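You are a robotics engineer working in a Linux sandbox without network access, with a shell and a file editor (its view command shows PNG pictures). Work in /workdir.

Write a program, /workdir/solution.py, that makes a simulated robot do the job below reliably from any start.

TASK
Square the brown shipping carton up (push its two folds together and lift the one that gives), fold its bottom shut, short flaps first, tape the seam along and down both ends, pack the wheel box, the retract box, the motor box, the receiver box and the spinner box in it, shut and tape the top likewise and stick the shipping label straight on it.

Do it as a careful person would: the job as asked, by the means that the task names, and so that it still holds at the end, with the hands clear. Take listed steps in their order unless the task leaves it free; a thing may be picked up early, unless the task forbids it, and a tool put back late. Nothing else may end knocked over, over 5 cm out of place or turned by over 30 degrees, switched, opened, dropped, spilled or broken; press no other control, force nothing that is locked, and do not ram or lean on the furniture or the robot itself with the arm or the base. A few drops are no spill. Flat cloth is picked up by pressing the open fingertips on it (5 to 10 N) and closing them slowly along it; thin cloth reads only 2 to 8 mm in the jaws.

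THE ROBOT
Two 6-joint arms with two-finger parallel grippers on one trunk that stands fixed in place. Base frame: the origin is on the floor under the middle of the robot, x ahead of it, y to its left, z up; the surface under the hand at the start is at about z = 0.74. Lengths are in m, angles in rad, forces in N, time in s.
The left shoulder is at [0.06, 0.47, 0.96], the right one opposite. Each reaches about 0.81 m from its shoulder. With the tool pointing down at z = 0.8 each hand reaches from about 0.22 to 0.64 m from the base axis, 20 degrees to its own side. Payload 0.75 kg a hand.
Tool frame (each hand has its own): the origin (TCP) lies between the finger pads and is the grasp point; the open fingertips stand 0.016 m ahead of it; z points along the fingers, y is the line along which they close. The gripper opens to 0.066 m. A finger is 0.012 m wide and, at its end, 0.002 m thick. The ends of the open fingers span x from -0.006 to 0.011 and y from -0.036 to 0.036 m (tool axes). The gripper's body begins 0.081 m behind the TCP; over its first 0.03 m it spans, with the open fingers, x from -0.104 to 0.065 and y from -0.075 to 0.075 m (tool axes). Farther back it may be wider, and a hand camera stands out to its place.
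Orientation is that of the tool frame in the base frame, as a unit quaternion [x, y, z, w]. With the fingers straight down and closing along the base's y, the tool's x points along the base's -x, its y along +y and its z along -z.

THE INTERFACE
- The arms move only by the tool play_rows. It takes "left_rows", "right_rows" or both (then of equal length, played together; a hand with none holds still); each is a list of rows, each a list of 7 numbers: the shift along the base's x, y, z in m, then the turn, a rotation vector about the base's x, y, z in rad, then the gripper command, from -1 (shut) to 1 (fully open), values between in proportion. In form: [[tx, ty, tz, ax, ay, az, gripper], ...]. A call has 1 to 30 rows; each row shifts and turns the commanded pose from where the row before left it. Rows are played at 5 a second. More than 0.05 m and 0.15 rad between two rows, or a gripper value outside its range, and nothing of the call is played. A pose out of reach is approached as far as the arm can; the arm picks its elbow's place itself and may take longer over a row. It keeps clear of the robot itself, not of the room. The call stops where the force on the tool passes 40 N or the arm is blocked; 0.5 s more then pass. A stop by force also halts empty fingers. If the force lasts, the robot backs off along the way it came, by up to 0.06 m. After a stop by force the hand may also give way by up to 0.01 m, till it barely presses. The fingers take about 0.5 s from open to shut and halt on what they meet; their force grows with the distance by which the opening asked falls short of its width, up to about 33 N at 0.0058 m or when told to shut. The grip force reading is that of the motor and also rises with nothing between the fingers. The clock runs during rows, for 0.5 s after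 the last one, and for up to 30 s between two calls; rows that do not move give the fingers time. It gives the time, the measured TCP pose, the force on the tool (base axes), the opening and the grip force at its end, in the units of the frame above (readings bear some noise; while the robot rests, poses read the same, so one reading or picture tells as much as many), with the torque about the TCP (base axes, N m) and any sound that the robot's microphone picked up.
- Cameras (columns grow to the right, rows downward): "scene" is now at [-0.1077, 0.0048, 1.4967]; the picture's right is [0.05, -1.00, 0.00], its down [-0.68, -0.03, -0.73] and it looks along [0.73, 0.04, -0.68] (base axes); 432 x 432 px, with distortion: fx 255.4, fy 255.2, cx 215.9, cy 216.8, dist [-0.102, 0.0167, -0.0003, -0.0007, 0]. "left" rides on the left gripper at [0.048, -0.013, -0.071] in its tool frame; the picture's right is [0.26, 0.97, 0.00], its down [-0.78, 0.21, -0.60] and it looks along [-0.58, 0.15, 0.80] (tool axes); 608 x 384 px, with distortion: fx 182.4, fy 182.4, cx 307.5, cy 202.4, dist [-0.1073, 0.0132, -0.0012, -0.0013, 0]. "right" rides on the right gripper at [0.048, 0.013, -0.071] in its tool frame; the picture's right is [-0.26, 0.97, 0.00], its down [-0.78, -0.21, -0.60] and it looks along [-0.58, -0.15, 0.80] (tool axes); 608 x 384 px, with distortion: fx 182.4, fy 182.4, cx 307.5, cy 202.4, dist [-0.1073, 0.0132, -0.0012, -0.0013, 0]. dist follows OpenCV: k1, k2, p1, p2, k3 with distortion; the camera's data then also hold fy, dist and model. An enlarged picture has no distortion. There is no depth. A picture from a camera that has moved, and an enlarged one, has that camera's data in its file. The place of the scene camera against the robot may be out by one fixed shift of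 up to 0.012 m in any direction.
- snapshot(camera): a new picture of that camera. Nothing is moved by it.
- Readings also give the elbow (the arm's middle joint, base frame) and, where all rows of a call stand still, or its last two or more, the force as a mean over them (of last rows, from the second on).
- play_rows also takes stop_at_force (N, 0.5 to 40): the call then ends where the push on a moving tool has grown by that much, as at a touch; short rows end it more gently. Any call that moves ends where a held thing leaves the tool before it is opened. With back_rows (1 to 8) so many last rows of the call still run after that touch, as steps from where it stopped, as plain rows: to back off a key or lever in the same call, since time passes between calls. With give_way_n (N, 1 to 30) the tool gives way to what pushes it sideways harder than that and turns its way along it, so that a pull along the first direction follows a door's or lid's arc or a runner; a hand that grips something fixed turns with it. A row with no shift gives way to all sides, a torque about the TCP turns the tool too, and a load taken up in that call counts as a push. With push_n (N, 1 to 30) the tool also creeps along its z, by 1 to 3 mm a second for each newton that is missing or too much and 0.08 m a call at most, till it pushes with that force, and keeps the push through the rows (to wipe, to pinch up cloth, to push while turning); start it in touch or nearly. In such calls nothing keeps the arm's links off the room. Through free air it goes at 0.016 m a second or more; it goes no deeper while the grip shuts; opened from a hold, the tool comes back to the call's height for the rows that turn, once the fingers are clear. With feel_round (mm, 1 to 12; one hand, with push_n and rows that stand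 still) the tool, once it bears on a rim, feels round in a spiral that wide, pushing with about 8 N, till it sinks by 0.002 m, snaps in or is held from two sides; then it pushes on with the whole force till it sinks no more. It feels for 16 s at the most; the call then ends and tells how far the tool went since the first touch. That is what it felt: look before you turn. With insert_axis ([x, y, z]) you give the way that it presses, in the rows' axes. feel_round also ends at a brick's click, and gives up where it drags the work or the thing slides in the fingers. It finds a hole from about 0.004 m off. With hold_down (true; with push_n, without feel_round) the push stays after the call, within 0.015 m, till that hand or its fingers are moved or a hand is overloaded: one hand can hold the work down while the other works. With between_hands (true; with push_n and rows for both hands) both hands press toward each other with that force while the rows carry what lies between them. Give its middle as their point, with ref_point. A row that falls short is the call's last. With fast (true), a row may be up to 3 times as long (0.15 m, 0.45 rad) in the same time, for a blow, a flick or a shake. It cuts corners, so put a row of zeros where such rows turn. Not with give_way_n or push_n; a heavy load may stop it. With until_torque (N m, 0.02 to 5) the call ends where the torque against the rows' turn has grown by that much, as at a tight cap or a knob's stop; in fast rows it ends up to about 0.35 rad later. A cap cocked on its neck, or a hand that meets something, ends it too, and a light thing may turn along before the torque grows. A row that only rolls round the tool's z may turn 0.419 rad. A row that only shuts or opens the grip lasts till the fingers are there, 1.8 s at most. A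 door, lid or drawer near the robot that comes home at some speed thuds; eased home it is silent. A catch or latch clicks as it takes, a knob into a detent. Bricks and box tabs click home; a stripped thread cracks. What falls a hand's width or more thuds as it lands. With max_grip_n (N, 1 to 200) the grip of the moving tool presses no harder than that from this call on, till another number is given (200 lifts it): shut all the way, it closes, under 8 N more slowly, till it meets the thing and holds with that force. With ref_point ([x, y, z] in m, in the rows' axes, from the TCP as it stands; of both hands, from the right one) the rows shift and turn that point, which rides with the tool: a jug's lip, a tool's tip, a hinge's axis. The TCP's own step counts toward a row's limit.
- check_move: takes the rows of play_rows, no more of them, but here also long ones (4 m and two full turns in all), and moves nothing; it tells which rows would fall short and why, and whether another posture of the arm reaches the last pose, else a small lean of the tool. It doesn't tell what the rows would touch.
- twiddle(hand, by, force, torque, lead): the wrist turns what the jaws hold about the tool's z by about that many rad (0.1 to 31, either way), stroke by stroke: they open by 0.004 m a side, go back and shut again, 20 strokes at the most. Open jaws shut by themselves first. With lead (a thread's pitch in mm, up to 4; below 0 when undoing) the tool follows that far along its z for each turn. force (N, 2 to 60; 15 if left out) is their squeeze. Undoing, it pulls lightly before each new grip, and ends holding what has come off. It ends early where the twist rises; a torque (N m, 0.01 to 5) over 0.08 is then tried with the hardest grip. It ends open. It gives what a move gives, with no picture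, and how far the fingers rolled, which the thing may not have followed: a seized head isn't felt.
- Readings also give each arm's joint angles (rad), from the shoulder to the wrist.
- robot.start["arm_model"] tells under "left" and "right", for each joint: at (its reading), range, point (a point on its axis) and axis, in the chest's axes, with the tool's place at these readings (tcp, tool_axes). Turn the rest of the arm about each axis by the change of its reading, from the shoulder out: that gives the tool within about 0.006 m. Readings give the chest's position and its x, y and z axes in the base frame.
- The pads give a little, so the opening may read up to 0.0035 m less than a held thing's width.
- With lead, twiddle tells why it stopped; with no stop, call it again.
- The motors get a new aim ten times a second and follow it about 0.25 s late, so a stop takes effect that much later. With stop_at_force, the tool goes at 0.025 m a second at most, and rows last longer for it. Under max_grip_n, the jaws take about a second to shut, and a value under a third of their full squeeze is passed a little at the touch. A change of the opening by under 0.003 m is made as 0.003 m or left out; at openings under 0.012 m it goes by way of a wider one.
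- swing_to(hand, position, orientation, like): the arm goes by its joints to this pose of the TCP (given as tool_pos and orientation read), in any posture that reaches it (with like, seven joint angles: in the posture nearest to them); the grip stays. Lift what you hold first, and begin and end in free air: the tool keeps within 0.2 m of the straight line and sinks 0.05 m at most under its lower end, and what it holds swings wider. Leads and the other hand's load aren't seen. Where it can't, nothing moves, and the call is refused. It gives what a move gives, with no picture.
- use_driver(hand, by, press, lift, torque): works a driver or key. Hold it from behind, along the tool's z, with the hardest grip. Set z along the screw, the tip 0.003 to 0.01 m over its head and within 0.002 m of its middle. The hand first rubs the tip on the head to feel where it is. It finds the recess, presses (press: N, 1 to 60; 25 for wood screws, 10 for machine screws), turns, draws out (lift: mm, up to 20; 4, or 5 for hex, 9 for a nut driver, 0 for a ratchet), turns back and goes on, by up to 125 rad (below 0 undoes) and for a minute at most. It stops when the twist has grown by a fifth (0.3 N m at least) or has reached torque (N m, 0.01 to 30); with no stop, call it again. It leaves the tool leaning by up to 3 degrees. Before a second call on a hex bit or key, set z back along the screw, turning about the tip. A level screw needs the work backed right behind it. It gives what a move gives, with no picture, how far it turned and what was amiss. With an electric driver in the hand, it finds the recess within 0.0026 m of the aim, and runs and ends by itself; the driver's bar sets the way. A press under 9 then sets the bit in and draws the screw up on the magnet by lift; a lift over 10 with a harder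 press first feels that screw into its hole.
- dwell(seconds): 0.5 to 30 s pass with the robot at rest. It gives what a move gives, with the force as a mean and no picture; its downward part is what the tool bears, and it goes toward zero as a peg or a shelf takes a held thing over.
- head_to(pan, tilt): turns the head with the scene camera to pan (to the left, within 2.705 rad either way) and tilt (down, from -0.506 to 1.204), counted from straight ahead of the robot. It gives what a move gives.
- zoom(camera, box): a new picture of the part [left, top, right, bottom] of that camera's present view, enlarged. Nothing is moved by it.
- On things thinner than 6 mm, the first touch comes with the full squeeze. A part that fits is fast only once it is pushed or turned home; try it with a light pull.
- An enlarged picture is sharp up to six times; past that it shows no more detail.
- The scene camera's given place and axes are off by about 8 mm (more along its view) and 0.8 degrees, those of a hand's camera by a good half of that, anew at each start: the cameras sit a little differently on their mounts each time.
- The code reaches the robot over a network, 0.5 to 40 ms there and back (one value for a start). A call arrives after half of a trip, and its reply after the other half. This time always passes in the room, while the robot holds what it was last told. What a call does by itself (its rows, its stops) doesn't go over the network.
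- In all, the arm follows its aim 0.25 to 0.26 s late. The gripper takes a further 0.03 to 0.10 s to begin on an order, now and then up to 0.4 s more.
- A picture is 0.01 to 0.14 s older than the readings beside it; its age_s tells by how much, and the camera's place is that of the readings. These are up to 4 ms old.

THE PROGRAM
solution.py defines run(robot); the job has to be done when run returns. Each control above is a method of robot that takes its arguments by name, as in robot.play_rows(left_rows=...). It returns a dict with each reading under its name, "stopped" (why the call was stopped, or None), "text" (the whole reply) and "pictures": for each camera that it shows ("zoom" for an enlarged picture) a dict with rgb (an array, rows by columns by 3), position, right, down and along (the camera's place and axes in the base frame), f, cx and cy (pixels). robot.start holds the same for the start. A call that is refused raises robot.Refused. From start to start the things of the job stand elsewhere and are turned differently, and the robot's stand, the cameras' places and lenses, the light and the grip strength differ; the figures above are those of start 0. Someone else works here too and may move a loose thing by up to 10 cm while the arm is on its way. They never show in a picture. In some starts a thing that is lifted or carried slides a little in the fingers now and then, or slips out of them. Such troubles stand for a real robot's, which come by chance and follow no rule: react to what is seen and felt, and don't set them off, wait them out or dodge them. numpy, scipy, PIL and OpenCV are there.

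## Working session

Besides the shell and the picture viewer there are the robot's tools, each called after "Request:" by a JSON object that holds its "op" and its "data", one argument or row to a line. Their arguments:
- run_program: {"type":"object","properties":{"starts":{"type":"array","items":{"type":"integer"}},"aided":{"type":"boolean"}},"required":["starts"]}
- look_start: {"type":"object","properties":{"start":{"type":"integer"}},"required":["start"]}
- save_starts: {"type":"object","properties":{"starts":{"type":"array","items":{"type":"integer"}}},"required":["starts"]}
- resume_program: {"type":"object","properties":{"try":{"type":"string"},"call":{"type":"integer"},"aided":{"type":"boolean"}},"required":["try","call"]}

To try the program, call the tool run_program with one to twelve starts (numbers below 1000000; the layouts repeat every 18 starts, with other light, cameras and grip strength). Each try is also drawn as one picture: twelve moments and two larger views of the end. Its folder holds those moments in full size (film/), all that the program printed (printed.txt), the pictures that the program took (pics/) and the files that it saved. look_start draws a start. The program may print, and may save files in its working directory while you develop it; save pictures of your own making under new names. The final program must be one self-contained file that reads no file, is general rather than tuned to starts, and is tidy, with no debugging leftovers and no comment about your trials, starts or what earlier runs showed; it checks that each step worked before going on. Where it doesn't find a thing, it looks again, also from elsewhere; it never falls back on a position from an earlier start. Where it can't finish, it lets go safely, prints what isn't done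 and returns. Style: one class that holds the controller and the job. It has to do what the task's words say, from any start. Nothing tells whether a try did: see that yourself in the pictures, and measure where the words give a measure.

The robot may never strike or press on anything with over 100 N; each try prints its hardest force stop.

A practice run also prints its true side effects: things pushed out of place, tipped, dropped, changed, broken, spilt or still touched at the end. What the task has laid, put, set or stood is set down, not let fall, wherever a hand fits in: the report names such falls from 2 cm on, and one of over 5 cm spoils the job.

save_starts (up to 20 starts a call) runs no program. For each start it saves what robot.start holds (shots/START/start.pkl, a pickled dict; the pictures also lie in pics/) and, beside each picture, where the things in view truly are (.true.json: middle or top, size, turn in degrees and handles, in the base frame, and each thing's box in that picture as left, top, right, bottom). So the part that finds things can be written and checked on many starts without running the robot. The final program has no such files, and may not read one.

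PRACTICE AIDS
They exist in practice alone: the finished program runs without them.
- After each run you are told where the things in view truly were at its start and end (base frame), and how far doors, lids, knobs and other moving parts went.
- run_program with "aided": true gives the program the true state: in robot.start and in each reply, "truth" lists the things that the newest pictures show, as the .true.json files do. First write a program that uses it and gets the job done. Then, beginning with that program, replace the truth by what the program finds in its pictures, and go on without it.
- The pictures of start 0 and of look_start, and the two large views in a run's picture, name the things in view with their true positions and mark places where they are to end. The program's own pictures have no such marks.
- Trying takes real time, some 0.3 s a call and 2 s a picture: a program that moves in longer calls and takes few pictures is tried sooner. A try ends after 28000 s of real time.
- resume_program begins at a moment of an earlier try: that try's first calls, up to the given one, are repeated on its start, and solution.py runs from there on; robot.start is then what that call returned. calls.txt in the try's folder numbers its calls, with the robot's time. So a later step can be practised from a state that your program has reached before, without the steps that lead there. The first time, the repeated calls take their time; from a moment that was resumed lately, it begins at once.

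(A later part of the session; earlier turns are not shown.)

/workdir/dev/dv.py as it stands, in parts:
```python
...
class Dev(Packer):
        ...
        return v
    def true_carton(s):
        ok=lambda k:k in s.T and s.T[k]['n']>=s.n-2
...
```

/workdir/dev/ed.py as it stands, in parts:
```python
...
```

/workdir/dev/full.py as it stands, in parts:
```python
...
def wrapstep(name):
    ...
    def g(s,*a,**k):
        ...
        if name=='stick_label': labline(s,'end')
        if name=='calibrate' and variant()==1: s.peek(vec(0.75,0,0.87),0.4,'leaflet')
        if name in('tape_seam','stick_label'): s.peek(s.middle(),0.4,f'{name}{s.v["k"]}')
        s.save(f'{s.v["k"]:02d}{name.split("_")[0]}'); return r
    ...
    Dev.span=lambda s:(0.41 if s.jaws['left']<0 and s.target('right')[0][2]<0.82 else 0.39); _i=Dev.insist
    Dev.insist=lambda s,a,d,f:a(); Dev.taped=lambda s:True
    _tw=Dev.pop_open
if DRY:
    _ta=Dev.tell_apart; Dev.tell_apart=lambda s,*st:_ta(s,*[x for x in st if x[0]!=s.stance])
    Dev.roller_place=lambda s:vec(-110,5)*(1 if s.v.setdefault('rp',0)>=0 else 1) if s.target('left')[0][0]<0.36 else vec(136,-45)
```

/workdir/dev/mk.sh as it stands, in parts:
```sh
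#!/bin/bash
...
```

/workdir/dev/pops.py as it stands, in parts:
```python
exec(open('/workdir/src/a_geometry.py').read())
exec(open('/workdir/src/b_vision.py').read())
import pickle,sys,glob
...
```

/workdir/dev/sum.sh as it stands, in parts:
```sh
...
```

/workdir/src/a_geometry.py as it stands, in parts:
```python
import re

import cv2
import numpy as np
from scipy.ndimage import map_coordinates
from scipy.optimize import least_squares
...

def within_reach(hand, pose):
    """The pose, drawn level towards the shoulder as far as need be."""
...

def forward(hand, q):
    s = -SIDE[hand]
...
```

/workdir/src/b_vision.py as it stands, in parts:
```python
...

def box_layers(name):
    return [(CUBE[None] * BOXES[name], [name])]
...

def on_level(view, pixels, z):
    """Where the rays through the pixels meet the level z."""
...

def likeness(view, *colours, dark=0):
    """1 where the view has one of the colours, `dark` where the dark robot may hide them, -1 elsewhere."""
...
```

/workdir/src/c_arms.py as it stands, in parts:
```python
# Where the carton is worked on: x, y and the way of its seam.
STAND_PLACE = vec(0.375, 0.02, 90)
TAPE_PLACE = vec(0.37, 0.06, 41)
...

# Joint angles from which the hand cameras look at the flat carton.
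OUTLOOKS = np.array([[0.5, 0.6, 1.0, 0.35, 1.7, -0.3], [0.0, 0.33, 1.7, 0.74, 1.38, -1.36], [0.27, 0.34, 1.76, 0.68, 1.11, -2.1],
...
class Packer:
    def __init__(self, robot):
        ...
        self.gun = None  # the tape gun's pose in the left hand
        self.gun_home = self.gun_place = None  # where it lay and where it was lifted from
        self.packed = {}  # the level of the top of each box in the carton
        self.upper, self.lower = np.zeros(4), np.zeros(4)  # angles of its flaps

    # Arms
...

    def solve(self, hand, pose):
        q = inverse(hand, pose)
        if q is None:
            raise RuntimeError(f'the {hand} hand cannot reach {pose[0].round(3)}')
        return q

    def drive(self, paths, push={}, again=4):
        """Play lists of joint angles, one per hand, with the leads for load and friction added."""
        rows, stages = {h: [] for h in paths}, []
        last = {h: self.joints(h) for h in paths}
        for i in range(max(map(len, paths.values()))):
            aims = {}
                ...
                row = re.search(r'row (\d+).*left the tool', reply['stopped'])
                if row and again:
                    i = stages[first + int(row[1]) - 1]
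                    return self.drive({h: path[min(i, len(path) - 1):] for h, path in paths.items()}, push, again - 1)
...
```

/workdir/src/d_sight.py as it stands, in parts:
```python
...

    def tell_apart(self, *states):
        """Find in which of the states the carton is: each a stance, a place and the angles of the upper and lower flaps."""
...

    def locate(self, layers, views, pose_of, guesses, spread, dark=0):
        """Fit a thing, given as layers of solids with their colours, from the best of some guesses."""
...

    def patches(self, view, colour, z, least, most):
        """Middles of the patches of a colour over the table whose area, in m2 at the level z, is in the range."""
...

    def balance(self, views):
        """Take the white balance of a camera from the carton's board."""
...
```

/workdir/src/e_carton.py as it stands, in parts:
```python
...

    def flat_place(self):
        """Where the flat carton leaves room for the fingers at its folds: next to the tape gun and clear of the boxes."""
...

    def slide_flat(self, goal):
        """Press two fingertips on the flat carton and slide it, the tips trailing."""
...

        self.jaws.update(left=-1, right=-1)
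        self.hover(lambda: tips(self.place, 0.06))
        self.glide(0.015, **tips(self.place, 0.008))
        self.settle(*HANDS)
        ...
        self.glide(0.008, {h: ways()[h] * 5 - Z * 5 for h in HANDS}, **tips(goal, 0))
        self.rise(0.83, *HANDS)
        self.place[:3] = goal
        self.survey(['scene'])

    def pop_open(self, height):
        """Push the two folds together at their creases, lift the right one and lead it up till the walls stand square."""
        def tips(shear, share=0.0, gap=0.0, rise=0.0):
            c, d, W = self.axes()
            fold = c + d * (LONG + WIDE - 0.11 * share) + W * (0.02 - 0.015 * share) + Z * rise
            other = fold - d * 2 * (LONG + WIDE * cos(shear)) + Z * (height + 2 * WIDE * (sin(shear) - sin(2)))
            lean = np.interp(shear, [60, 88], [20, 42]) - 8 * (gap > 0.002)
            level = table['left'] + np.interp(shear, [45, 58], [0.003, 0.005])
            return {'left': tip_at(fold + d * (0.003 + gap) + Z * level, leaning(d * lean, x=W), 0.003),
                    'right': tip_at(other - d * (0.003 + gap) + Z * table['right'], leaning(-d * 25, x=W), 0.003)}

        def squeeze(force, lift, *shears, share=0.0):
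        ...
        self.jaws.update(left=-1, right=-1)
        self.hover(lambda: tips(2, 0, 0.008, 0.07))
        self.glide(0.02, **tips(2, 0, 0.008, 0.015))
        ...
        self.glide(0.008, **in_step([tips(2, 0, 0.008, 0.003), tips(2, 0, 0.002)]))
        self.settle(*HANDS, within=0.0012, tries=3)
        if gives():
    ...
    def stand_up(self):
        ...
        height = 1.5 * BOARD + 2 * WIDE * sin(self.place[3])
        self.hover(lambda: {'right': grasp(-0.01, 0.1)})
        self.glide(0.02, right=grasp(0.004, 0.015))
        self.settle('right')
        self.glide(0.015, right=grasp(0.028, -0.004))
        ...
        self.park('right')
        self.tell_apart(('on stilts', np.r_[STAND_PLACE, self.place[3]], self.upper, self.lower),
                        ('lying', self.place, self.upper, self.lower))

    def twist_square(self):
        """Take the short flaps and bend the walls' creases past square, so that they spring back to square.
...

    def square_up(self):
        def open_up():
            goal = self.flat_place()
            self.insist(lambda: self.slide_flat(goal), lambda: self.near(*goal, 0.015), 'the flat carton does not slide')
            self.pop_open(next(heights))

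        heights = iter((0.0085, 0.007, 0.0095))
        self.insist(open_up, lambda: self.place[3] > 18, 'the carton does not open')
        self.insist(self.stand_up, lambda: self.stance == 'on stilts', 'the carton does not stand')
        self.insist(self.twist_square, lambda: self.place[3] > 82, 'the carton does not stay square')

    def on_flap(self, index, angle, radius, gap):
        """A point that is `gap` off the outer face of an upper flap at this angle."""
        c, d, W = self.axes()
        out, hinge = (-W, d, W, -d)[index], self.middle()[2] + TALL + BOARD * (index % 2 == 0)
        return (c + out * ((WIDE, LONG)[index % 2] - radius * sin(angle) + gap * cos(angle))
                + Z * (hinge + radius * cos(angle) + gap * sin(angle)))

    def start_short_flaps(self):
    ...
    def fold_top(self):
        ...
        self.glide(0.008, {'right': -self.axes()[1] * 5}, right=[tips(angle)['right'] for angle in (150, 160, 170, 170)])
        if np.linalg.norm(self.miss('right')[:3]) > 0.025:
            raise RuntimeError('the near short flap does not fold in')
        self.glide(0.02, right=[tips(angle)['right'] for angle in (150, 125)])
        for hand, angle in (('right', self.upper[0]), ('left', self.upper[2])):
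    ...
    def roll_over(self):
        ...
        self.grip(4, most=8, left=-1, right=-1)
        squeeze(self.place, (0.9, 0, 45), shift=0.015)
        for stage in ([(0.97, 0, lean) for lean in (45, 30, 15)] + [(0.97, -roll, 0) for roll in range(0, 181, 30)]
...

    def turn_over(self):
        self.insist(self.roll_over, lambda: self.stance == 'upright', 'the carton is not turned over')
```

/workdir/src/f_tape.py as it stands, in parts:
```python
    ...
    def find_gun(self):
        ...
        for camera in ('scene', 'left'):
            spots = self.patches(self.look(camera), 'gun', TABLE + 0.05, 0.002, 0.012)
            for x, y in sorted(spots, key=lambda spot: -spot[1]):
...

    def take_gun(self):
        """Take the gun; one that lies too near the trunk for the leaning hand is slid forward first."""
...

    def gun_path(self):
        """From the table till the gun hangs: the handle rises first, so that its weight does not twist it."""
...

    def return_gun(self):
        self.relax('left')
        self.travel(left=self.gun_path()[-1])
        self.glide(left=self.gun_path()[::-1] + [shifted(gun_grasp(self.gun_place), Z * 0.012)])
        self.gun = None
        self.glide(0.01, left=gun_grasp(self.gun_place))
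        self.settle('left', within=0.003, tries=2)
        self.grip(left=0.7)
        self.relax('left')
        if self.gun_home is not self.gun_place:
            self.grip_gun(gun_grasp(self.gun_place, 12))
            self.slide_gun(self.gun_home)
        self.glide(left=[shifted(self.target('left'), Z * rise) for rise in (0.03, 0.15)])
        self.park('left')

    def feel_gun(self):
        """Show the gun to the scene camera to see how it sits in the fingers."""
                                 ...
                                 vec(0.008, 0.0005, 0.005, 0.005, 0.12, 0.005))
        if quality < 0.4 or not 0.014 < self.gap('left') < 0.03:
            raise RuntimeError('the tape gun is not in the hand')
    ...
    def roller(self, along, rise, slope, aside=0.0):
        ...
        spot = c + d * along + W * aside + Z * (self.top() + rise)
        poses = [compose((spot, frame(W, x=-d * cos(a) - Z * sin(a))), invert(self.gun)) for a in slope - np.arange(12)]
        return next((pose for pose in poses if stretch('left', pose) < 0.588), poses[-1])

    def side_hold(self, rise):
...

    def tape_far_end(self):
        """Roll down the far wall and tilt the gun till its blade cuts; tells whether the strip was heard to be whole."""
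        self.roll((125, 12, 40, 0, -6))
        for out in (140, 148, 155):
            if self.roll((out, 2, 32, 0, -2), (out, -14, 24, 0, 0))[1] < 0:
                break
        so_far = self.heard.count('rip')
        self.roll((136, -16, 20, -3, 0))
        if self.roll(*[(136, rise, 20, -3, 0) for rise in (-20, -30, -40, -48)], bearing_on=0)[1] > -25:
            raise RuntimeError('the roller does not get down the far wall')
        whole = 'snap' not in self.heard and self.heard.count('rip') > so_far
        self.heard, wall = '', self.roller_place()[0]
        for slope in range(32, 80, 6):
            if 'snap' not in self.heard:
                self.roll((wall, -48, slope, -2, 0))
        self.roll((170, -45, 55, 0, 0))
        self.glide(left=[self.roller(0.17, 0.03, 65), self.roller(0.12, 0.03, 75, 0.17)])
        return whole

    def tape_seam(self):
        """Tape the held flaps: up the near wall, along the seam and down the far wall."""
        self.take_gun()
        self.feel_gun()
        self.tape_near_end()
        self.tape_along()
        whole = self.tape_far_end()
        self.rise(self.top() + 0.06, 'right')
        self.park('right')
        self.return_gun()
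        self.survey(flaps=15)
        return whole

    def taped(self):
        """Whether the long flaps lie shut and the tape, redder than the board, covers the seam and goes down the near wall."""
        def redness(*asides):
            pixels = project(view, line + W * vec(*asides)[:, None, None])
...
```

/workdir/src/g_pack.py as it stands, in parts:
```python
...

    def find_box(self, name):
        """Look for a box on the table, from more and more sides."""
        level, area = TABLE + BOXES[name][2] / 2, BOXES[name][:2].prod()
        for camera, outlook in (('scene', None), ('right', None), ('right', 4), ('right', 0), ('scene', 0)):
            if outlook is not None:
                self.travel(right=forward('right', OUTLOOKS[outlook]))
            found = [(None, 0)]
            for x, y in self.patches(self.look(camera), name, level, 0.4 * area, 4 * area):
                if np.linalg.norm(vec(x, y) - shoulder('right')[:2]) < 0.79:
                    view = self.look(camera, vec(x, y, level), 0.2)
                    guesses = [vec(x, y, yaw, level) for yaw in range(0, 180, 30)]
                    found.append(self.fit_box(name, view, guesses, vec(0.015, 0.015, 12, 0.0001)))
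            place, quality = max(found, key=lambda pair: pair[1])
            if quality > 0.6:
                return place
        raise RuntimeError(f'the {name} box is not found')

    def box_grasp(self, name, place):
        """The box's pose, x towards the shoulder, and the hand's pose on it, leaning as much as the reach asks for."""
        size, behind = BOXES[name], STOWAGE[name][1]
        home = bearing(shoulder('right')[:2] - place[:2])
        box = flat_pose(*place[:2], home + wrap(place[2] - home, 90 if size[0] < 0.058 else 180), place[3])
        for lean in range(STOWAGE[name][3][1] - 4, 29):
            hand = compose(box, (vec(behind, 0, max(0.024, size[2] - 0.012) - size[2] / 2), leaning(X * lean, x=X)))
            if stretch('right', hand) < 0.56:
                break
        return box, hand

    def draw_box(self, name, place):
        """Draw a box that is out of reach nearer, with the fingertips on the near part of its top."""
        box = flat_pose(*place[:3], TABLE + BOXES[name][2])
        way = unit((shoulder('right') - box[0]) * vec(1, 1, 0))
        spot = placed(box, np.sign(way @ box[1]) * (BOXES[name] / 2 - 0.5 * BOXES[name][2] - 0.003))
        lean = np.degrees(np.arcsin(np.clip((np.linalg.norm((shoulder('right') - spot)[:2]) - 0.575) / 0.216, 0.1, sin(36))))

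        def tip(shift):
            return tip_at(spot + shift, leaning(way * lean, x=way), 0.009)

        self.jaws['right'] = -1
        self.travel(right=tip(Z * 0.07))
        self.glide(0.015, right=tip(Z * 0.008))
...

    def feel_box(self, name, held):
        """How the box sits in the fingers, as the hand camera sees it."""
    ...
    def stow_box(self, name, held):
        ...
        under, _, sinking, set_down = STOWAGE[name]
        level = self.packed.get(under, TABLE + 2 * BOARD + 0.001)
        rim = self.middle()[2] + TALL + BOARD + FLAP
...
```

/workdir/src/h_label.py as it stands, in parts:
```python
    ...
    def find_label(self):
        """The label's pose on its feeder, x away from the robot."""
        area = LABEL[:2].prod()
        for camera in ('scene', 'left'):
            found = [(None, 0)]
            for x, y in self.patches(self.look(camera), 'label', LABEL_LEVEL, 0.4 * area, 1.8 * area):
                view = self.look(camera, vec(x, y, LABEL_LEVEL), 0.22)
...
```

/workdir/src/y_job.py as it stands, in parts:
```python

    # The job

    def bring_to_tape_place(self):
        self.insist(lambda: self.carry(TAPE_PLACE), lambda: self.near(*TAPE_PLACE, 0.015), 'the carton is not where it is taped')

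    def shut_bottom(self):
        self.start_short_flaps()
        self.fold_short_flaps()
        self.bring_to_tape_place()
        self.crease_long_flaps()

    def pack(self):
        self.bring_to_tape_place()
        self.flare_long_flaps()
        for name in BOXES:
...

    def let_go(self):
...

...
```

```bash
cd /workdir; cp -r src src_091; cat > /tmp/e.py <<'E'
exec(open('dev/ed.py').read())
sub('a_geometry','from scipy.ndimage import map_coordinates','from scipy.ndimage import gaussian_filter, map_coordinates, maximum_filter')
cut('a_geometry','def within_reach','def forward','''def within_reach(hand, pose, most=0.595):
    """The pose, drawn level towards the shoulder as far as need be."""
    out = placed(pose, -Z * 0.2) - shoulder(hand)
    share = np.sqrt(most**2 - out[2] ** 2) / np.linalg.norm(out[:2])
    return shifted(pose, out * vec(1, 1, 0) * min(share - 1, 0))


''')
cut('b_vision','def on_level','def likeness','')
sub('b_vision','''def box_layers''','''def cramped(lay):
    """Whether the gun that lies thus is too near the trunk for the leaning hand."""
    return placed(lay, GUN_PINCH)[0] < 0.365


def alike(lay, other):
    return np.linalg.norm(placed(lay, GUN_CENTRE) - placed(other, GUN_CENTRE)) < 0.02 and lay[1][:, 0] @ other[1][:, 0] > cos(10)


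def box_layers''')
cut('c_arms','    def solve','    def drive','''    def solve(self, hand, pose):
        """Joint angles for the pose, or for one a little short of it where the arm is stretched."""
        reached = within_reach(hand, pose, 0.603)
        q = inverse(hand, reached)
        if q is None or np.linalg.norm(reached[0] - pose[0]) > 0.03:
            raise RuntimeError(f'the {hand} hand cannot reach {pose[0].round(3)}')
        return q

''')
sub('c_arms','''        last = {h: self.joints(h) for h in paths}
''','''        last, gaps = {h: self.joints(h) for h in paths}, {h: self.gap(h) for h in paths}
''')
sub('c_arms','''                if row and again:
''','''                if row and again and all(self.gap(h) > 0.3 * gaps[h] - 0.0003 for h in paths):
''')
sub('c_arms','''        self.gun_home = self.gun_place = None  # where it lay and where it was lifted from
''','''        self.gun_home = self.gun_place = None  # where it belongs while it is away, and where it was lifted from
        self.strips = []  # for each strip of tape on the seam, whether it was heard to stay whole
        self.box_home = None  # the right hand's pose where it picked up the box that it holds
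''')
sub('c_arms','''  # angles of its flaps
''','''  # angles of the carton's flaps
        self.expected = []  # the state that the carton is being brought into, till it is seen
''')
sub('c_arms',"STAND_PLACE = ","FLAT_X = 0.445\nSTAND_PLACE = ")
cut('d_sight','    def tell_apart','    def locate','''    def tell_apart(self, *uppers):
        """Find whether the carton is as it was, as expected or has its upper flaps at one of these sets of angles."""
        states = [(self.stance, self.place, upper, self.lower) for upper in (self.upper, *uppers)] + self.expected
        views, qualities = [self.look(c, vec(0.4, 0.02, 0.82), 0.65) for c in CAMERAS], []
        for self.stance, self.place, self.upper, self.lower in states:
            qualities.append(self.match(views, shear=10, flaps=8)[2])
        self.stance, self.place, self.upper, self.lower = states[np.argmax(qualities)]
        self.survey(shear=10, flaps=8)
        self.expected = []

''')
cut('d_sight','    def patches','    def balance','''    def patches(self, view, colour, z, radius):
        """Middles of the clearest patches of a colour, of about this radius, at a level over the table."""
        step = 0.005
        grid = np.stack(np.meshgrid(np.arange(0.15, 0.85, step), np.arange(-0.68, 0.68, step), z), -1)[:, :, 0]
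        coloured = sample((likeness(view, colour) > 0).astype(float), project(view, grid))
        clarity = gaussian_filter(coloured, 0.6 * radius / step) - gaussian_filter(coloured, 1.8 * radius / step)
        peaks = (clarity == maximum_filter(clarity, round(2 * radius / step))) & (clarity > 0.12)
        return grid[peaks][np.argsort(-clarity[peaks]), :2]

''')
# carton
cut('e_carton','    def flat_place','    def slide_flat','')
sub('e_carton','''        self.hover(lambda: tips(self.place, 0.06))
''','''        self.hover(lambda: tips(self.place, 0.055 + 2 * WIDE * sin(self.place[3])))
''')
sub('e_carton','''        self.rise(0.83, *HANDS)
        self.place[:3] = goal
        self.survey(['scene'])
''','''        self.rise(0.86, *HANDS)
        self.place[:3] = goal
        self.survey(['scene'], shear=10 if self.place[3] > 5 else 0)
''')
sub('e_carton','''            lean = np.interp(shear, [60, 88], [20, 42]) - 8 * (gap > 0.002)
''','''            lean, upright = np.interp(shear, [60, 88], [20, 42]), not 0 <= gap <= 0.004
''')
sub('e_carton','''leaning(d * lean, x=W), 0.003),
                    'right': tip_at(other - d * (0.003 + gap) + Z * table['right'], leaning(-d * 25, x=W), 0.003)}
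''','''leaning(d * (lean - 10 * upright), x=W), 0.003),
                    'right': tip_at(other - d * (0.003 + gap) + Z * table['right'], leaning(-d * (25 - 13 * upright), x=W), 0.003)}
''')
cut('e_carton',"        self.hover(lambda: tips(2, 0, 0.008, 0.07))","        self.settle(*HANDS, within=0.0012",'''        self.hover(lambda: tips(2, 0, -0.025, 0.07))
        self.glide(0.02, **tips(2, 0, -0.025, 0.017))
        self.glide(0.012, left=tips(2, 0, 0.014, 0.017)['left'], right=tips(2, 0, 0.03, 0.017)['right'])
        self.glide(0.012, **tips(2, 0, 0.014, 0.013))
        self.settle(*HANDS, tries=2)
        onto_table = {h: [tips(2, 0, 0.014, rise)[h]] * 2 for h, rise in zip(HANDS, (-0.006, -0.012))}
        self.glide(0.006, dict.fromkeys(HANDS, -Z * 5), **onto_table)
        table = {h: np.clip(placed(self.pose(h), Z * TIP)[2], TABLE - 0.002, TABLE + 0.0015) for h in HANDS}
        self.relax(*HANDS)
        self.glide(0.008, **in_step([tips(2, 0, 0.014, 0.003), tips(2, 0, 0.003)]))
''')
sub('e_carton','''        """Push the two folds together at their creases, lift the right one and lead it up till the walls stand square."""
''','''        """Push the two folds together at their creases, lift the right one and lead it up till the walls stand square.

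        The fingers first sweep the place beside the folds clear and feel for the table there.
        """
''')
sub('e_carton','''        self.hover(lambda: {'right': grasp(-0.01, 0.1)})
''','''        self.hover(lambda: {'right': grasp(-0.01, 0.1)})
        self.expected = [('on stilts', np.r_[STAND_PLACE, self.place[3]], self.upper, self.lower)]
''')
cut('e_carton',"        self.tell_apart(('on stilts', np.r_[STAND","    def twist_square","        self.tell_apart()\n\n")
cut('e_carton','    def square_up','    def on_flap','''    def square_up(self):
        flat = vec(FLAT_X, np.clip(placed(self.find_gun(), ROLL)[1] - 0.32, 0.01, 0.06), 90)
        heights = itertools.cycle((0.0078, 0.0066, 0.009))
        for _ in range(14):
            x, y, seam, shear = self.place
            if self.stance == 'on stilts':
                if shear > 82:
                    return
                self.twist_square()
            elif shear > 18 and 0.435 < x < 0.52 and -0.14 < y < 0.02 and abs(seam - 90) < 20:
                self.stand_up()
            elif shear < 18 and self.near(*flat, 0.015):
                self.pop_open(next(heights))
            else:
                self.slide_flat(flat)
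        raise RuntimeError('the carton does not open and stand square')

''')
sub('a_geometry','import re\n','import itertools\nimport re\n')
sub('e_carton','''        if np.linalg.norm(self.miss('right')[:3]) > 0.025:
            raise RuntimeError('the near short flap does not fold in')
''','''        if np.linalg.norm(self.miss('right')[:3]) > 0.05:
            raise RuntimeError('the near short flap does not fold in')
''')
sub('e_carton','''        self.jaws.update(left=-1, right=-1)
        self.hover(lambda: tips(0, 0.025, 0.11))
''','''        if self.upper[::2].max() > 30:
            return self.crease_long_flaps()
        self.jaws.update(left=-1, right=-1)
        self.hover(lambda: tips(0, 0.025, 0.11))
''')
cut('e_carton',"        squeeze(self.place, (0.9, 0, 45), shift=0.015)","    def turn_over",'''        self.expected = [(self.stance, np.r_[TURN_PLACE, self.place[3]], self.upper, self.lower),
                         ('upright', np.r_[TURN_PLACE + Z * 2 * DIAGONAL, 180 - self.place[3]], self.lower, self.upper)]
        squeeze(self.place, (0.9, 0, 45), shift=0.015)
        for z, *turned in ([(0.97, 0, lean) for lean in (45, 30, 15)] + [(0.97, -roll, 0) for roll in range(0, 181, 30)]
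                           + [(z, -180, lean) for z, lean in ((0.93, -12), (0.89, -25), (0.86, -38), (0.835, -38), (0.808, -38))]):
            if not squeeze(TURN_PLACE, (z, *turned), shift=0.03 if z > 0.81 else 0.006):
                break
        self.jaws.update(left=1, right=1)
        self.relax(*HANDS)
        way_out = (z + 0.007, 0), (z + 0.007, 0), (z + 0.03, 0.04), (1.0, 0.04)
        self.glide(**in_step([tips(TURN_PLACE, level, *turned, gap) for level, gap in way_out]))
        self.grip(1, left=1, right=1)
        self.park(*HANDS)
        self.tell_apart()

''')
# tape
sub('f_tape',"TABLE + 0.05, 0.002, 0.012)","TABLE + 0.05, 0.035)[:4]")
cut('f_tape','    def take_gun','    def gun_path','''    def grip_gun(self, upright=False):
        """Grip the gun where it lies, and give its pose."""
        def hand(rise):
            return shifted(gun_grasp(lay, 12 if upright or cramped(lay) else GUN_LEAN), Z * rise)

        for _ in range(4):
            lay = self.find_gun()
            self.jaws['left'] = 0.7
            self.travel(left=hand(0.1))
            last, lay = lay, self.fit_gun('left', *placed(lay, ROLL)[:2], [bearing(lay[1] @ X)])
            if not lay or not alike(lay, last):
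                continue
            for shift, rise in ((0.03, 0.045), (0.015, 0)):
                self.glide(shift, left=hand(rise))
                self.settle('left')
            self.grip(5, left=-1)
            self.relax('left')
            if self.holds_gun():
                return lay
            self.release_gun()
        raise RuntimeError('the tape gun cannot be gripped')

    def holds_gun(self):
        return 0.014 < self.gap('left') < 0.03

    def release_gun(self):
        self.grip(left=0.7)
        self.relax('left')
        self.glide(left=[shifted(self.target('left'), Z * rise) for rise in (0.03, 0.15)])

    def slide_gun(self, lay, goal):
        self.glide(0.012, {'left': Z * 2}, left=[compose(compose(goal, invert(lay)), self.target('left'))] * 2)
        self.release_gun()

    def take_gun(self):
        """Lift the gun; one that lies too near the trunk for the leaning hand is slid forward first."""
        lay = self.grip_gun()
        self.gun_home = self.gun_home or lay
        if cramped(lay):
            self.slide_gun(lay, shifted(lay, X * (0.39 - placed(lay, GUN_PINCH)[0])))
            lay = self.grip_gun()
        self.gun_place, self.gun = lay, compose(invert(gun_grasp(lay)), lay)
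        self.glide(left=self.gun_path())

''')
cut('f_tape','    def return_gun','    def feel_gun','''    def return_gun(self):
        """Lay the gun down and see that it lies as it did before."""
        self.relax('left')
        if self.gun and self.holds_gun():
            self.travel(left=self.gun_path()[-1])
            self.glide(left=self.gun_path()[::-1] + [shifted(gun_grasp(self.gun_place), Z * 0.012)])
            self.gun = None
            self.glide(0.01, left=gun_grasp(self.gun_place))
            self.settle('left', within=0.003, tries=2)
            self.release_gun()
        self.gun = None
        self.insist(lambda: self.slide_gun(self.grip_gun(upright=True), self.gun_home),
                    lambda: alike(self.find_gun(), self.gun_home), 'the tape gun is not back in its place')
        self.gun_home = None

''')
sub('f_tape',"quality < 0.4 or not 0.014 < self.gap('left') < 0.03","quality < 0.4 or not self.holds_gun()")
sub('f_tape','''        poses = [compose((spot, frame(W, x=-d * cos(a) - Z * sin(a))), invert(self.gun)) for a in slope - np.arange(12)]
        return next((pose for pose in poses if stretch('left', pose) < 0.588), poses[-1])
''','''        slopes, most = (slope - np.arange(12), 0.588) if slope > 75 else (slope + np.arange(6), 0.598)
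        poses = [compose((spot, frame(W, x=-d * cos(a) - Z * sin(a))), invert(self.gun)) for a in slopes]
        return next((pose for pose in poses if stretch('left', pose) < most), poses[-1])
''')
cut('f_tape','    def tape_far_end','    def taped','''    def tape_far_end(self):
        """Roll down the far wall and tilt the gun till its blade cuts."""
        self.roll((125, 12, 40, 0, -6))
        for out in (140, 148, 155):
            if self.roll((out, 2, 32, 0, -2), (out, -14, 24, 0, 0))[1] < 0:
                break
        self.roll((136, -16, 20, -3, 0))
        if self.roll((136, -20, 20, -3, 0), (136, -30, 18, -3, 0), bearing_on=0)[1] > -12:
            raise RuntimeError('the roller does not get down the far wall')
        self.strips.append('snap' not in self.heard)
        self.heard = ''
        for rise in (-38, -46):
            if 'snap' not in self.heard:
                self.roll((136, rise, 18, -3, 0), bearing_on=0)
        wall, rise = self.roller_place()
        for slope in range(30, 80, 6):
            if 'snap' not in self.heard:
                self.roll((wall + 3, rise, slope, -1, 0))
        self.roll((170, -45, 45, 0, 0))
        self.glide(left=[self.roller(0.17, 0.03, 65), self.roller(0.12, 0.03, 75, 0.17)])

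    def tape_seam(self):
        """Tape the held flaps: up the near wall, along the seam and down the far wall."""
        self.hold_long_flaps()
        self.take_gun()
        self.feel_gun()
        self.tape_near_end()
        self.tape_along()
        self.tape_far_end()
        self.rise(self.top() + 0.06, 'right')
        self.park('right')
        self.return_gun()
        self.survey(flaps=15)

''')
cut('f_tape','    def taped',None,'''    def tape_shows(self, view, marks):
        """Whether the tape, which is redder than the board, is seen at these places along the seam and over the top."""
        def redness(*asides):
            pixels = project(view, line + W * vec(*asides)[:, None, None])
            return np.median(sample(view['rgb'][..., 0], pixels) / (sample(view['rgb'][..., 1], pixels) + 0.001), axis=0)

        c, d, W = self.axes()
        line = np.array([c + d * along + Z * (self.top() + rise) for along, rise in marks])
        return redness(-0.008, 0, 0.008) > 1.04 * redness(-0.06, -0.05, 0.05, 0.06)

    def taped(self):
        """Whether the long flaps lie shut under a whole strip, or two, that covers the seam and goes down both walls."""
        if self.upper[::2].min() < 80 or not (any(self.strips) or len(self.strips) > 1):
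            return False
        c, d, W = self.axes()
        near, far = ([(side * (LONG + BOARD), -down) for down in (0.012, 0.02, 0.028)] for side in (-1, 1))
        seam = [(along, 0) for along in np.linspace(-0.112, 0.104, 25)]
        self.travel(left=(c + d * 0.22 + W * 0.02 + Z * (self.top() + 0.03), leaning(W * 15, x=d)))
        behind = self.look('left', c + d * LONG + Z * (self.top() - 0.03), 0.2)
        self.park('left')
        return self.tape_shows(behind, far).all() and self.tape_shows(self.look('scene', self.middle(), 0.4), seam + near).all()

    def seal(self):
        self.insist(self.tape_seam, self.taped, 'the seam is not taped')
        self.strips = []
''')
# boxes
cut('g_pack','    def find_box','    def feel_box','''    def find_box(self, name):
        """Look for a box on the table, from more and more sides."""
        level = TABLE + BOXES[name][2] / 2
        for camera, outlook in (('scene', None), ('right', None), ('right', 4), ('right', 0), ('scene', 0)):
            if outlook is not None:
                self.travel(right=shifted(forward('right', OUTLOOKS[outlook]), Z * 0.05))
            spots = self.patches(self.look(camera), name, level, 0.03)
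            for x, y in [spot for spot in spots if np.linalg.norm(spot - shoulder('right')[:2]) < 0.8][:5]:
                guesses = [vec(x, y, yaw, level) for yaw in range(0, 180, 30)]
                place, quality = self.fit_box(name, self.look(camera, vec(x, y, level), 0.2), guesses, vec(0.015, 0.015, 12, 0.0001))
                if quality > 0.65:
                    return place
        raise RuntimeError(f'the {name} box is not found')

    def box_grasp(self, name, place):
        """The turn from the box's way to the hand's, and the hand's pose on the box when so turned.

        The hand leans towards the shoulder as much as the reach asks for, or away from it if the wrist would be straight.
        """
        size, behind = BOXES[name], STOWAGE[name][1]
        home = bearing(shoulder('right')[:2] - place[:2])
        askew = wrap(place[2] - home, 90 if size[0] < 0.058 else 180)
        for yaw in (home + askew, home + 180 + np.copysign(max(abs(askew), 14), askew)):
            box = flat_pose(*place[:2], yaw, place[3])
            for lean in range(STOWAGE[name][3][1] - 4, 29):
                grasp = vec(behind, 0, max(0.024, size[2] - 0.012) - size[2] / 2), leaning(X * lean, x=X)
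                if stretch('right', compose(box, grasp)) < 0.56:
                    break
            postures = [inverse('right', shifted(compose(box, grasp), Z * rise)) for rise in np.linspace(0, 0.15, 4)]
            if all(q is None or q[4] > 0.22 for q in postures):
                break
        return yaw - place[2], grasp

    def close_in(self, name, place, hand, *rises):
        """Lower the hand towards the pose that the function gives, looking on the way; the box's place, if it has stayed."""
        self.travel(right=shifted(hand(place), Z * 0.11))
        for rise in rises:
            self.glide(right=shifted(hand(place), Z * rise))
            self.settle('right', within=0.0015)
            seen, quality = self.fit_box(name, self.look('right'), [place], vec(0.008, 0.008, 6, 0.002))
            if quality < 0.5 or np.linalg.norm((seen - place)[:2]) > 0.018:
                return None
            place = seen
        return place

    def draw_box(self, name, place):
        """Draw a box that is out of reach nearer, with one finger's pad on the near part of its top."""
        def tip(place, rise=0.0, back=0.0):
            box = flat_pose(*place[:3], TABLE + BOXES[name][2])
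            spot = placed(box, corner * (BOXES[name] / 2 - 0.5 * BOXES[name][2] - 0.001))
            return tip_at(spot + Z * rise + way * back, turn(aside, lean) @ turn(way, -DRAW[1] * side) @ frame(-Z, x=way), 0.009, 0.033 * side)

        home = (shoulder('right') - place[[0, 1, 3]]) * vec(1, 1, 0)
        way, aside = unit(home), np.cross(Z, unit(home))
        corner = np.sign(way @ turn(Z, place[2]))
        side = np.sign(turn(Z, place[2]) @ (corner * BOXES[name]) @ aside)
        lean = max(DRAW[0], np.degrees(np.arcsin(np.clip((np.linalg.norm(home) - 0.6) / 0.216, 0.1, sin(46)))))
        self.jaws['right'] = 1
        if (place := self.close_in(name, place, tip, 0.05)) is not None:
            self.glide(0.015, right=tip(place, 0.008))
            self.settle('right', within=0.003, tries=2)
            self.glide(0.01, {'right': -Z * 3}, right=tip(place))
            self.glide(0.008, {'right': way * 2 - Z * 3}, right=tip(place, 0, 0.07))

    def grip_box(self, name, place, turned, grasp):
        """Grip a box; gives its pose in the hand, if it is there."""
        def hand(place):
            return compose(flat_pose(*place + vec(0, 0, turned, 0)), grasp)

        self.jaws['right'] = 1
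        if (place := self.close_in(name, place, hand, 0.06, 0.036)) is None:
            return None
        self.glide(0.01, right=shifted(hand(place), Z * 0.032))
        self.settle('right', within=0.0012)
        self.glide(0.01, right=hand(place))
        self.settle('right', within=0.003, tries=2)
        if np.linalg.norm(self.miss('right')[:3]) < 0.007:
            self.grip(4, right=-1)
            if -0.006 < self.gap('right') - BOXES[name][1] < 0.004:
                self.box_home = hand(place)
                return placed(invert(self.pose('right')), place[[0, 1, 3]]) * vec(1, 0, 1), grasp[1].T
            self.grip(right=1)
        return None

    def pack_box(self, name):
        for _ in range(8):
            place = self.find_box(name)
            if np.all(np.abs((place[:2] - self.place[:2]) @ turn(Z, self.place[2])[:2, :2]) < (LONG, WIDE)):
                return
            turned, grasp = self.box_grasp(name, place)
            if stretch('right', compose(flat_pose(*place + vec(0, 0, turned, 0)), grasp)) > 0.574:
                self.draw_box(name, place)
            elif held := self.grip_box(name, place, turned, grasp):
                return self.stow_box(name, held)
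            self.rise(0.88, 'right')
            self.park('right')
        raise RuntimeError(f'the {name} box cannot be taken')

''')
sub('c_arms','# Joint angles from','DRAW = [0, 20]\n# Joint angles from')
cut('g_pack',"        level = self.packed.get(under",None,'''        level = TABLE + 2 * BOARD + 0.001
        while under:
            level, under = level + BOXES[under][2], STOWAGE[under][0]
        rim = self.middle()[2] + TALL + BOARD + FLAP
        self.rise(0.87, 'right')
        self.rise(rim + 0.06, 'right')
        self.hover(lambda: {'right': hand(0.0, 28, rim + 0.025)})
        self.settle('right', within=0.003)
        held = self.feel_box(name, held)
        try:
            self.glide(right=[hand(0.0, 28, rim), hand(*sinking, rim - 0.075)])
            self.settle('right')
            self.glide(0.015, right=hand(*sinking, level + 0.02))
            self.settle('right')
        except RuntimeError:
            if self.gap('right') > 0.01:
                raise
            self.grip(right=1)
            self.glide(0.015, right=hand(*sinking, level + 0.005))
            self.grip(4, right=-1)
        self.glide(0.008, right=[hand(*sinking, level + 0.005), hand(*set_down, level + 0.004), hand(*set_down, level - 0.003)])
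        if self.miss('right')[2] > 0.018:
            raise RuntimeError(f'the {name} box does not go into the carton')
        self.grip(right=1)
        self.relax('right')
        self.box_home = None
        self.glide(right=[hand(*set_down, level + 0.03), hand(*sinking, max(level + 0.04, rim - 0.075)), hand(0.0, 28, rim + 0.025)])
        c, d, W = self.axes()
        guess = np.r_[(c + d * set_down[0])[:2], self.place[2], level + BOXES[name][2] / 2]
        quality = self.fit_box(name, self.look('right'), [guess], vec(0.012, 0.008, 6, 0.002))[1]
        self.park('right')
        if quality < 0.0:
            raise RuntimeError(f'the {name} box is not seen in the carton')

    def return_box(self):
        if self.gap('right') > 0.03:
            self.travel(right=shifted(self.box_home, Z * 0.11))
            self.glide(0.015, right=self.box_home)
            self.grip(right=1)
            self.rise(0.88, 'right')
        self.box_home = None
''')
sub('c_arms',"        self.packed = {}  # the level of the top of each box in the carton\n","")
sub('h_label',"""        area = LABEL[:2].prod()
""","")
sub('h_label',"LABEL_LEVEL, 0.4 * area, 1.8 * area):","LABEL_LEVEL, 0.045)[:6]:\n                if np.linalg.norm(vec(x, y) - shoulder('left')[:2]) > 0.7:\n                    continue")
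open('/workdir/src/y_job.py','w').write('''
    # The job

    def bring_to_tape_place(self):
        self.insist(lambda: self.carry(TAPE_PLACE), lambda: self.near(*TAPE_PLACE, 0.015), 'the carton is not where it is taped')

    def let_go(self):
        """Put back what the hands hold and take them out of the way."""
        laden = {'left': self.gun, 'right': self.box_home}
        if free := [h for h in HANDS if not laden[h]]:
            self.grip(**{h: min(1, self.gap(h) / 0.033 - 0.4) for h in free})
        self.rise(1.06, *HANDS)
        if self.box_home:
            self.return_box()
        self.park('right')
        if self.gun:
            self.rise(1.15, 'left')
        if self.gun_home:
            self.return_gun()
        self.park('left')

    def recover(self):
        """Clear the hands away and find out how the carton stands."""
        self.let_go()
        folded = (0, 0), (0, 35), (0, 95), (48, 90), (90, 90), (-15, 0)
        self.tell_apart(*[vec(*angles, *angles) for angles in folded if self.stance != 'lying'])

    def attempt(self, step, *arguments):
        """Do a step, afresh if it goes wrong; tells whether it is done."""
        for again in range(4):
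            try:
                if again:
                    self.recover()
                step(*arguments)
                return True
            except (RuntimeError, self.robot.Refused) as trouble:
                print(f'Trouble: {trouble}.')
        return False

    def plan(self):
        return {'calibrating': [[self.calibrate]],
                'squaring the carton up': [[self.square_up]],
                'folding the bottom': [[self.start_short_flaps], [self.fold_short_flaps], [self.bring_to_tape_place], [self.crease_long_flaps]],
                'taping the bottom': [[self.seal]],
                'turning the carton over': [[self.turn_over], [self.bring_to_tape_place], [self.flare_long_flaps]],
                **{f'packing the {name} box': [[self.pack_box, name]] for name in BOXES},
                'folding the top': [[self.fold_top]],
                'taping the top': [[self.seal]],
                'sticking the label on': [[self.stick_label]]}

    def work(self):
        plan = self.plan()
        for i, steps in enumerate(plan.values()):
            if not all(self.attempt(*step) for step in steps):
                print(f'Not done: {", ".join(list(plan)[i:])}.')
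                try:
                    self.let_go()
                except (RuntimeError, self.robot.Refused) as trouble:
                    print(f'The hands are not clear: {trouble}.')
                return
        print('The carton is packed, taped and labelled.')
''')
E
python3 /tmp/e.py; python3 - <<'E'
s=open('/workdir/dev/full.py').read()
i=s.index('def job'); j=s.index('if DRY:')
s=s[:i]+'''def job(s,first=0,last=99):
    steps=sum(s.plan().values(),[])
    for step in steps[first:last]:
        if DRY: step[0](*step[1:])
        elif not s.attempt(*step): print('GAVE UP'); s.let_go(); return
    print('ALL DONE')
_ts=Dev.tape_shows
def ts(s,view,marks):
    far=marks[0][0]>0; r=_ts(s,view,marks)
    if not DRY:
        Image.fromarray((np.clip(view['rgb'],0,1)*255).astype(np.uint8)).save(f'tape{s.n}.jpg')
        print('   tape', 'far' if far else 'near', ''.join('#' if b else '.' for b in _ts(s,view,[((1 if far else -1)*0.124,-k/1e3) for k in range(5,90,5)])), 'ok' if r.all() else ''.join('#' if b else '.' for b in r), s.strips)
    return r|DRY
Dev.tape_shows=ts
'''+s[j:]
s=s.replace("'tape_seam','stick_label'): s.peek","'stick_label',): s.peek").replace("    if name=='calibrate' and variant()==1: s.peek(vec(0.75,0,0.87),0.4,'leaflet')\n    ","")
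s=s.replace("; Dev.taped=lambda s:True","").replace("Dev.insist=lambda s,a,d,f:a()","Dev.insist=lambda s,a,d,f:(a(),d())")
s=s.replace("_ta=Dev.tell_apart; Dev.tell_apart=lambda s,*st:_ta(s,*[x for x in st if x[0]!=s.stance])","def _ta(s): s.stance,s.place,s.upper,s.lower=s.expected[-1]\n    Dev.tell_apart=_ta")
open('/workdir/dev/full.py','w').write(s)
E
sed -i "s/'leant\\\\|/'leant\\\\|GAVE\\\\|/" dev/sum.sh; bash dev/whole.sh | tail -12 | cut -c1-200
```

```text
dry ok 523
```

```bash
cd /workdir; python3 - <<'E'
exec(open('dev/ed.py').read())
sub('g_pack',"0.009, 0.033 * side)","0.009, DRAW[2] * side)")
sub('g_pack',"""        self.jaws['right'] = 1
        if (place := self.close_in(name, place, tip""","""        self.jaws['right'] = DRAW[2] / 0.0165 - 1
        if (place := self.close_in(name, place, tip""")
sub('g_pack',"tip(place, 0, 0.07))","tip(place, 0, DRAW[3]))")
sub('c_arms','DRAW = [0, 20]','DRAW = [0, 12, 0.02, 0.07]')
E
cat dev/p1.py > dev/n7.py; cat >> dev/n7.py <<'E'
def main(robot,S):
    s=Dev(robot); S.append(s); s.calibrate()
    for name,D in (('receiver',(46,12,0.02)),('receiver',(46,0,0.0)),('spinner',(46,12,0.02)),('spinner',(52,15,0.02)),('spinner',(25,12,0.02))):
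        DRAW[:]=*D,0.025
        p=s.find_box(name); a=vec(*s.T.get(name+' box',{'centre':Z})['centre']); s.draw_box(name,p); s.show('',['right']); s.rise(0.88,'right'); s.park('right'); s.look('scene')
        t=s.T.get(name+' box',{'centre':Z,'tilt':0,'yaw':0}); print(name,D,'moved',I(t['centre']-a,1e3),t['tilt'],t['yaw'])
    for n in BOXES: print(n,s.find_box(n))
    print(s.find_label()[0],s.find_gun()[0])
E
bash dev/mk.sh dev/n7.py | tail -5 | cut -c1-200
```

```text
  File "/workdir/solution.py", line 456, in solve
    raise RuntimeError(f'the {hand} hand cannot reach {pose[0].round(3)}')
RuntimeError: the right hand cannot reach [ 0.479 -0.206  0.832]

dry ok 43
```

```bash
cd /workdir; sed -i "s/('spinner',(52,15,0.02)),//; s/('receiver',(46,12,0.02)),/('receiver',(52,15,0.02)),('receiver',(46,12,0.02)),/; s/('spinner',(46,12,0.02))/('spinner',(43,12,0.02))/" dev/n7.py; echo "if DRY: L['receiver'][:]=0.699,-0.137,28; L['spinner'][:]=0.681,-0.251,161" >> dev/n7.py; bash dev/mk.sh dev/n7.py | tail -5 | cut -c1-200
```

```text
dry ok 78
```

Request:
{"op": "run_program", "data": {
  "starts": [47],
  "aided": true
}}

```text
start 47: the program ran to its end; ended at 58 s after 60 calls; force stops 0; side effects: none; picture: runs/092_start47/film.png
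truly, at the start (base frame, m): wheel box middle [0.591, -0.394, 0.755], turned -79.0 degrees; brown shipping carton inside top [0.339, 0.076, 0.828], turned -71.0 degrees; retract box middle [0.521, -0.284, 0.756], turned 130.0 degrees; motor box middle [0.343, -0.268, 0.76], turned -19.0 degrees; receiver box middle [0.699, -0.137, 0.752], turned -152.0 degrees; spinner box middle [0.681, -0.251, 0.761], turned 161.0 degrees; shipping label middle [0.564, 0.481, 0.815], turned -92.0 degrees; brown shipping carton left wall middle [0.369, 0.124, 0.749], turned to 2.0 degrees (shut 90.0, open 0.0); brown shipping carton left bottom flap middle [0.285, 0.094, 0.749], turned to 0.0 degrees (shut 90.0, open 0.0); brown shipping carton front bottom flap middle [0.293, 0.06, 0.742], turned to 0.0 degrees (shut 90.0, open 0.0); brown shipping carton left top flap middle [0.454, 0.154, 0.749], turned to 0.0 degrees (shut 90.0, open 0.0); brown shipping carton front top flap middle [0.47, 0.122, 0.742], turned to 0.0 degrees (shut 90.0, open 0.0); brown shipping carton back wall middle [0.438, -0.069, 0.752], turned to 178.0 degrees (shut 90.0, open 0.0); brown shipping carton back bottom flap middle [0.349, -0.101, 0.752], turned to 0.0 degrees (shut 90.0, open 0.0); brown shipping carton back top flap middle [0.526, -0.038, 0.752], turned to 0.0 degrees (shut 90.0, open 0.0); brown shipping carton right wall middle [0.449, -0.103, 0.745], turned to 2.0 degrees (shut 90.0, open 0.0)
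truly, at the end (base frame, m): wheel box middle [0.591, -0.394, 0.755], turned -79.0 degrees; brown shipping carton inside top [0.339, 0.076, 0.828], turned -71.0 degrees; retract box middle [0.521, -0.284, 0.756], turned 130.0 degrees; motor box middle [0.343, -0.268, 0.76], turned -19.0 degrees; receiver box middle [0.715, -0.066, 0.752], turned -148.0 degrees; spinner box middle [0.681, -0.251, 0.761], turned 161.0 degrees; shipping label middle [0.564, 0.481, 0.815], turned -92.0 degrees; brown shipping carton back top flap middle [0.526, -0.038, 0.752], turned to 0.0 degrees (shut 90.0, open 0.0); carton leaflet middle [0.879, -0.003, 0.873], turned -96.0 degrees; brown shipping carton back wall middle [0.438, -0.069, 0.752], turned to 178.0 degrees (shut 90.0, open 0.0); brown shipping carton front top flap middle [0.47, 0.122, 0.742], turned to 0.0 degrees (shut 90.0, open 0.0); brown shipping carton left top flap middle [0.454, 0.154, 0.749], turned to 0.0 degrees (shut 90.0, open 0.0); brown shipping carton back bottom flap middle [0.349, -0.101, 0.752], turned to 0.0 degrees (shut 90.0, open 0.0); red tape gun middle [0.521, 0.314, 0.769], turned 4.0 degrees; brown shipping carton left wall middle [0.369, 0.124, 0.749], turned to 2.0 degrees (shut 90.0, open 0.0); label feeder middle [0.59, 0.48, 0.777], turned -92.0 degrees
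truly, parts that move: brown shipping carton left wall turns from 90 (shut) to 0 (open) degrees: 2 at the start, 2 to 2 on the way, 2 at the end; brown shipping carton left bottom flap turns from 90 (shut) to 0 (open) degrees: 0 at the start, 0 to 0 on the way, 0 at the end; brown shipping carton front bottom flap turns from 90 (shut) to 0 (open) degrees: 0 at the start, 0 to 0 on the way, 0 at the end; brown shipping carton left top flap turns from 90 (shut) to 0 (open) degrees: 0 at the start, 0 to 0 on the way, 0 at the end; brown shipping carton front top flap turns from 90 (shut) to 0 (open) degrees: 0 at the start, 0 to 0 on the way, 0 at the end; brown shipping carton back wall turns from 90 (shut) to 0 (open) degrees: 178 at the start, 178 to 178 on the way, 178 at the end; brown shipping carton back bottom flap turns from 90 (shut) to 0 (open) degrees: 0 at the start, 0 to 0 on the way, 0 at the end; brown shipping carton back top flap turns from 90 (shut) to 0 (open) degrees: 0 at the start, 0 to 0 on the way, 0 at the end
```

```bash
cd /workdir; grep -v '^ *$' runs/092_start47/printed.txt | cut -c1-150 | tail -n +3
```

```text
calib 0.94 416,11,109,2 | 1,11,-19,-17,1,18 | -18,-3,-1,39,-7,-45 | -5,1,16,-2,-4,-12  in 339,76,828 yaw 109
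   f6 receiver scene q1.00 err 5,-0 -0 z -0
   f7 receiver right q0.46 err 12,-3 -1 z -4
[42]  | r p 669,-121,824 e -0,-2,-3 r -0,0,-0 T -4,-20,-16,30,-5,-23 g 40
receiver (52, 15, 0.02) moved 0,0,0 0 -152.0
   f8 receiver scene q1.00 err 5,-0 -1 z -0
   f9 receiver right q0.92 err 7,0 1 z 0
[54]  | r p 697,-174,825 e -2,1,-4 r -0,0,0 g 40
receiver (46, 12, 0.02) moved 16,71,0 0 -148.0
   f10 receiver scene q0.98 err 4,-1 -0 z 0
n glide
    self.drive(self.route(paths, shift, 0.12), push)
               ~~~~~~~~~~^^^^^^^^^^^^^^^^^^^^
  File "solution.py", line 500, in route
    out[h] += [self.solve(h, between(here[h], there[h], (k + 1) / count)) for k in range(count)]
               ~~~~~~~~~~^^^^^^^^^^^^^^^^^^^^^^^^^^^^^^^^^^^^^^^^^^^^^^^^
  File "solution.py", line 456, in solve
    raise RuntimeError(f'the {hand} hand cannot reach {pose[0].round(3)}')
RuntimeError: the right hand cannot reach [ 0.692 -0.074  0.852]
```

```bash
cd /workdir; python3 - <<'E'
exec(open('dev/ed.py').read())
cut('g_pack','    def draw_box','    def grip_box','''    def draw_box(self, name, place):
        """Draw a box that is out of reach nearer, the pad of one finger on its top and the other finger before it."""
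        def tip(place, rise=0.0, back=0.0):
            edge = 0.5 / np.abs(way @ turn(Z, place[2]) / BOXES[name]).max()
            spot = vec(*place[:2], TABLE + BOXES[name][2] + rise) + way * (edge - inset + back)
            return tip_at(spot, leaning(way * lean, y=-way), 0.003, opening / 2)

        home = (shoulder('right') - place[[0, 1, 3]]) * vec(1, 1, 0)
        way, inset = unit(home), BOXES[name][2] / 2
        lean = np.interp(np.linalg.norm(home), [0.65, 0.77], [15, 50])
        opening = (inset + 0.008) / cos(lean)
        self.jaws['right'] = opening / 0.033 - 1
        if (place := self.close_in(name, place, tip, 0.05)) is not None:
            self.glide(0.015, right=tip(place, 0.008))
            self.settle('right', within=0.003, tries=2)
            self.glide(0.01, {'right': -Z * 3}, right=tip(place))
            self.glide(0.008, {'right': way * 2 - Z * 3}, right=tip(place, 0, 0.07))

''')
sub('c_arms','DRAW = [0, 12, 0.02, 0.07]\n','')
E
cat dev/p1.py > dev/n7.py; cat >> dev/n7.py <<'E'
def main(robot,S):
    s=Dev(robot); S.append(s); s.calibrate()
    for name in ('receiver','receiver','receiver','spinner'):
        p=s.find_box(name); a=vec(*s.T.get(name+' box',{'centre':Z})['centre']); s.draw_box(name,p); s.show('',['right']); s.rise(0.88,'right'); s.park('right'); s.look('scene')
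        t=s.T.get(name+' box',{'centre':Z,'tilt':0,'yaw':0}); print(name,'moved',I(t['centre']-a,1e3),t['tilt'],t['yaw'])
    for n in BOXES: s.find_box(n)
    print(s.find_label()[0],s.find_gun()[0])
if DRY: L['receiver'][:]=0.715,-0.066,28; L['spinner'][:]=0.681,-0.251,161
E
bash dev/mk.sh dev/n7.py | tail -5 | cut -c1-200
```

```text
DRY 46 right q [0.55 1.17 0.82 0.01 0.28 1.55] [0.55 1.2  0.82 0.01 0.28 1.55]
DRY 47 right q [0.55 0.97 1.31 0.5  0.03 1.07] [ 0.55  0.95  1.36 -0.25  0.    1.82]
DRY 55 right q [0.55 1.17 0.82 0.01 0.28 1.55] [0.55 1.2  0.82 0.01 0.28 1.55]
DRY 56 right q [0.55 0.97 1.31 0.5  0.03 1.07] [ 0.55  0.95  1.36 -0.25  0.    1.82]
dry ok 69
```

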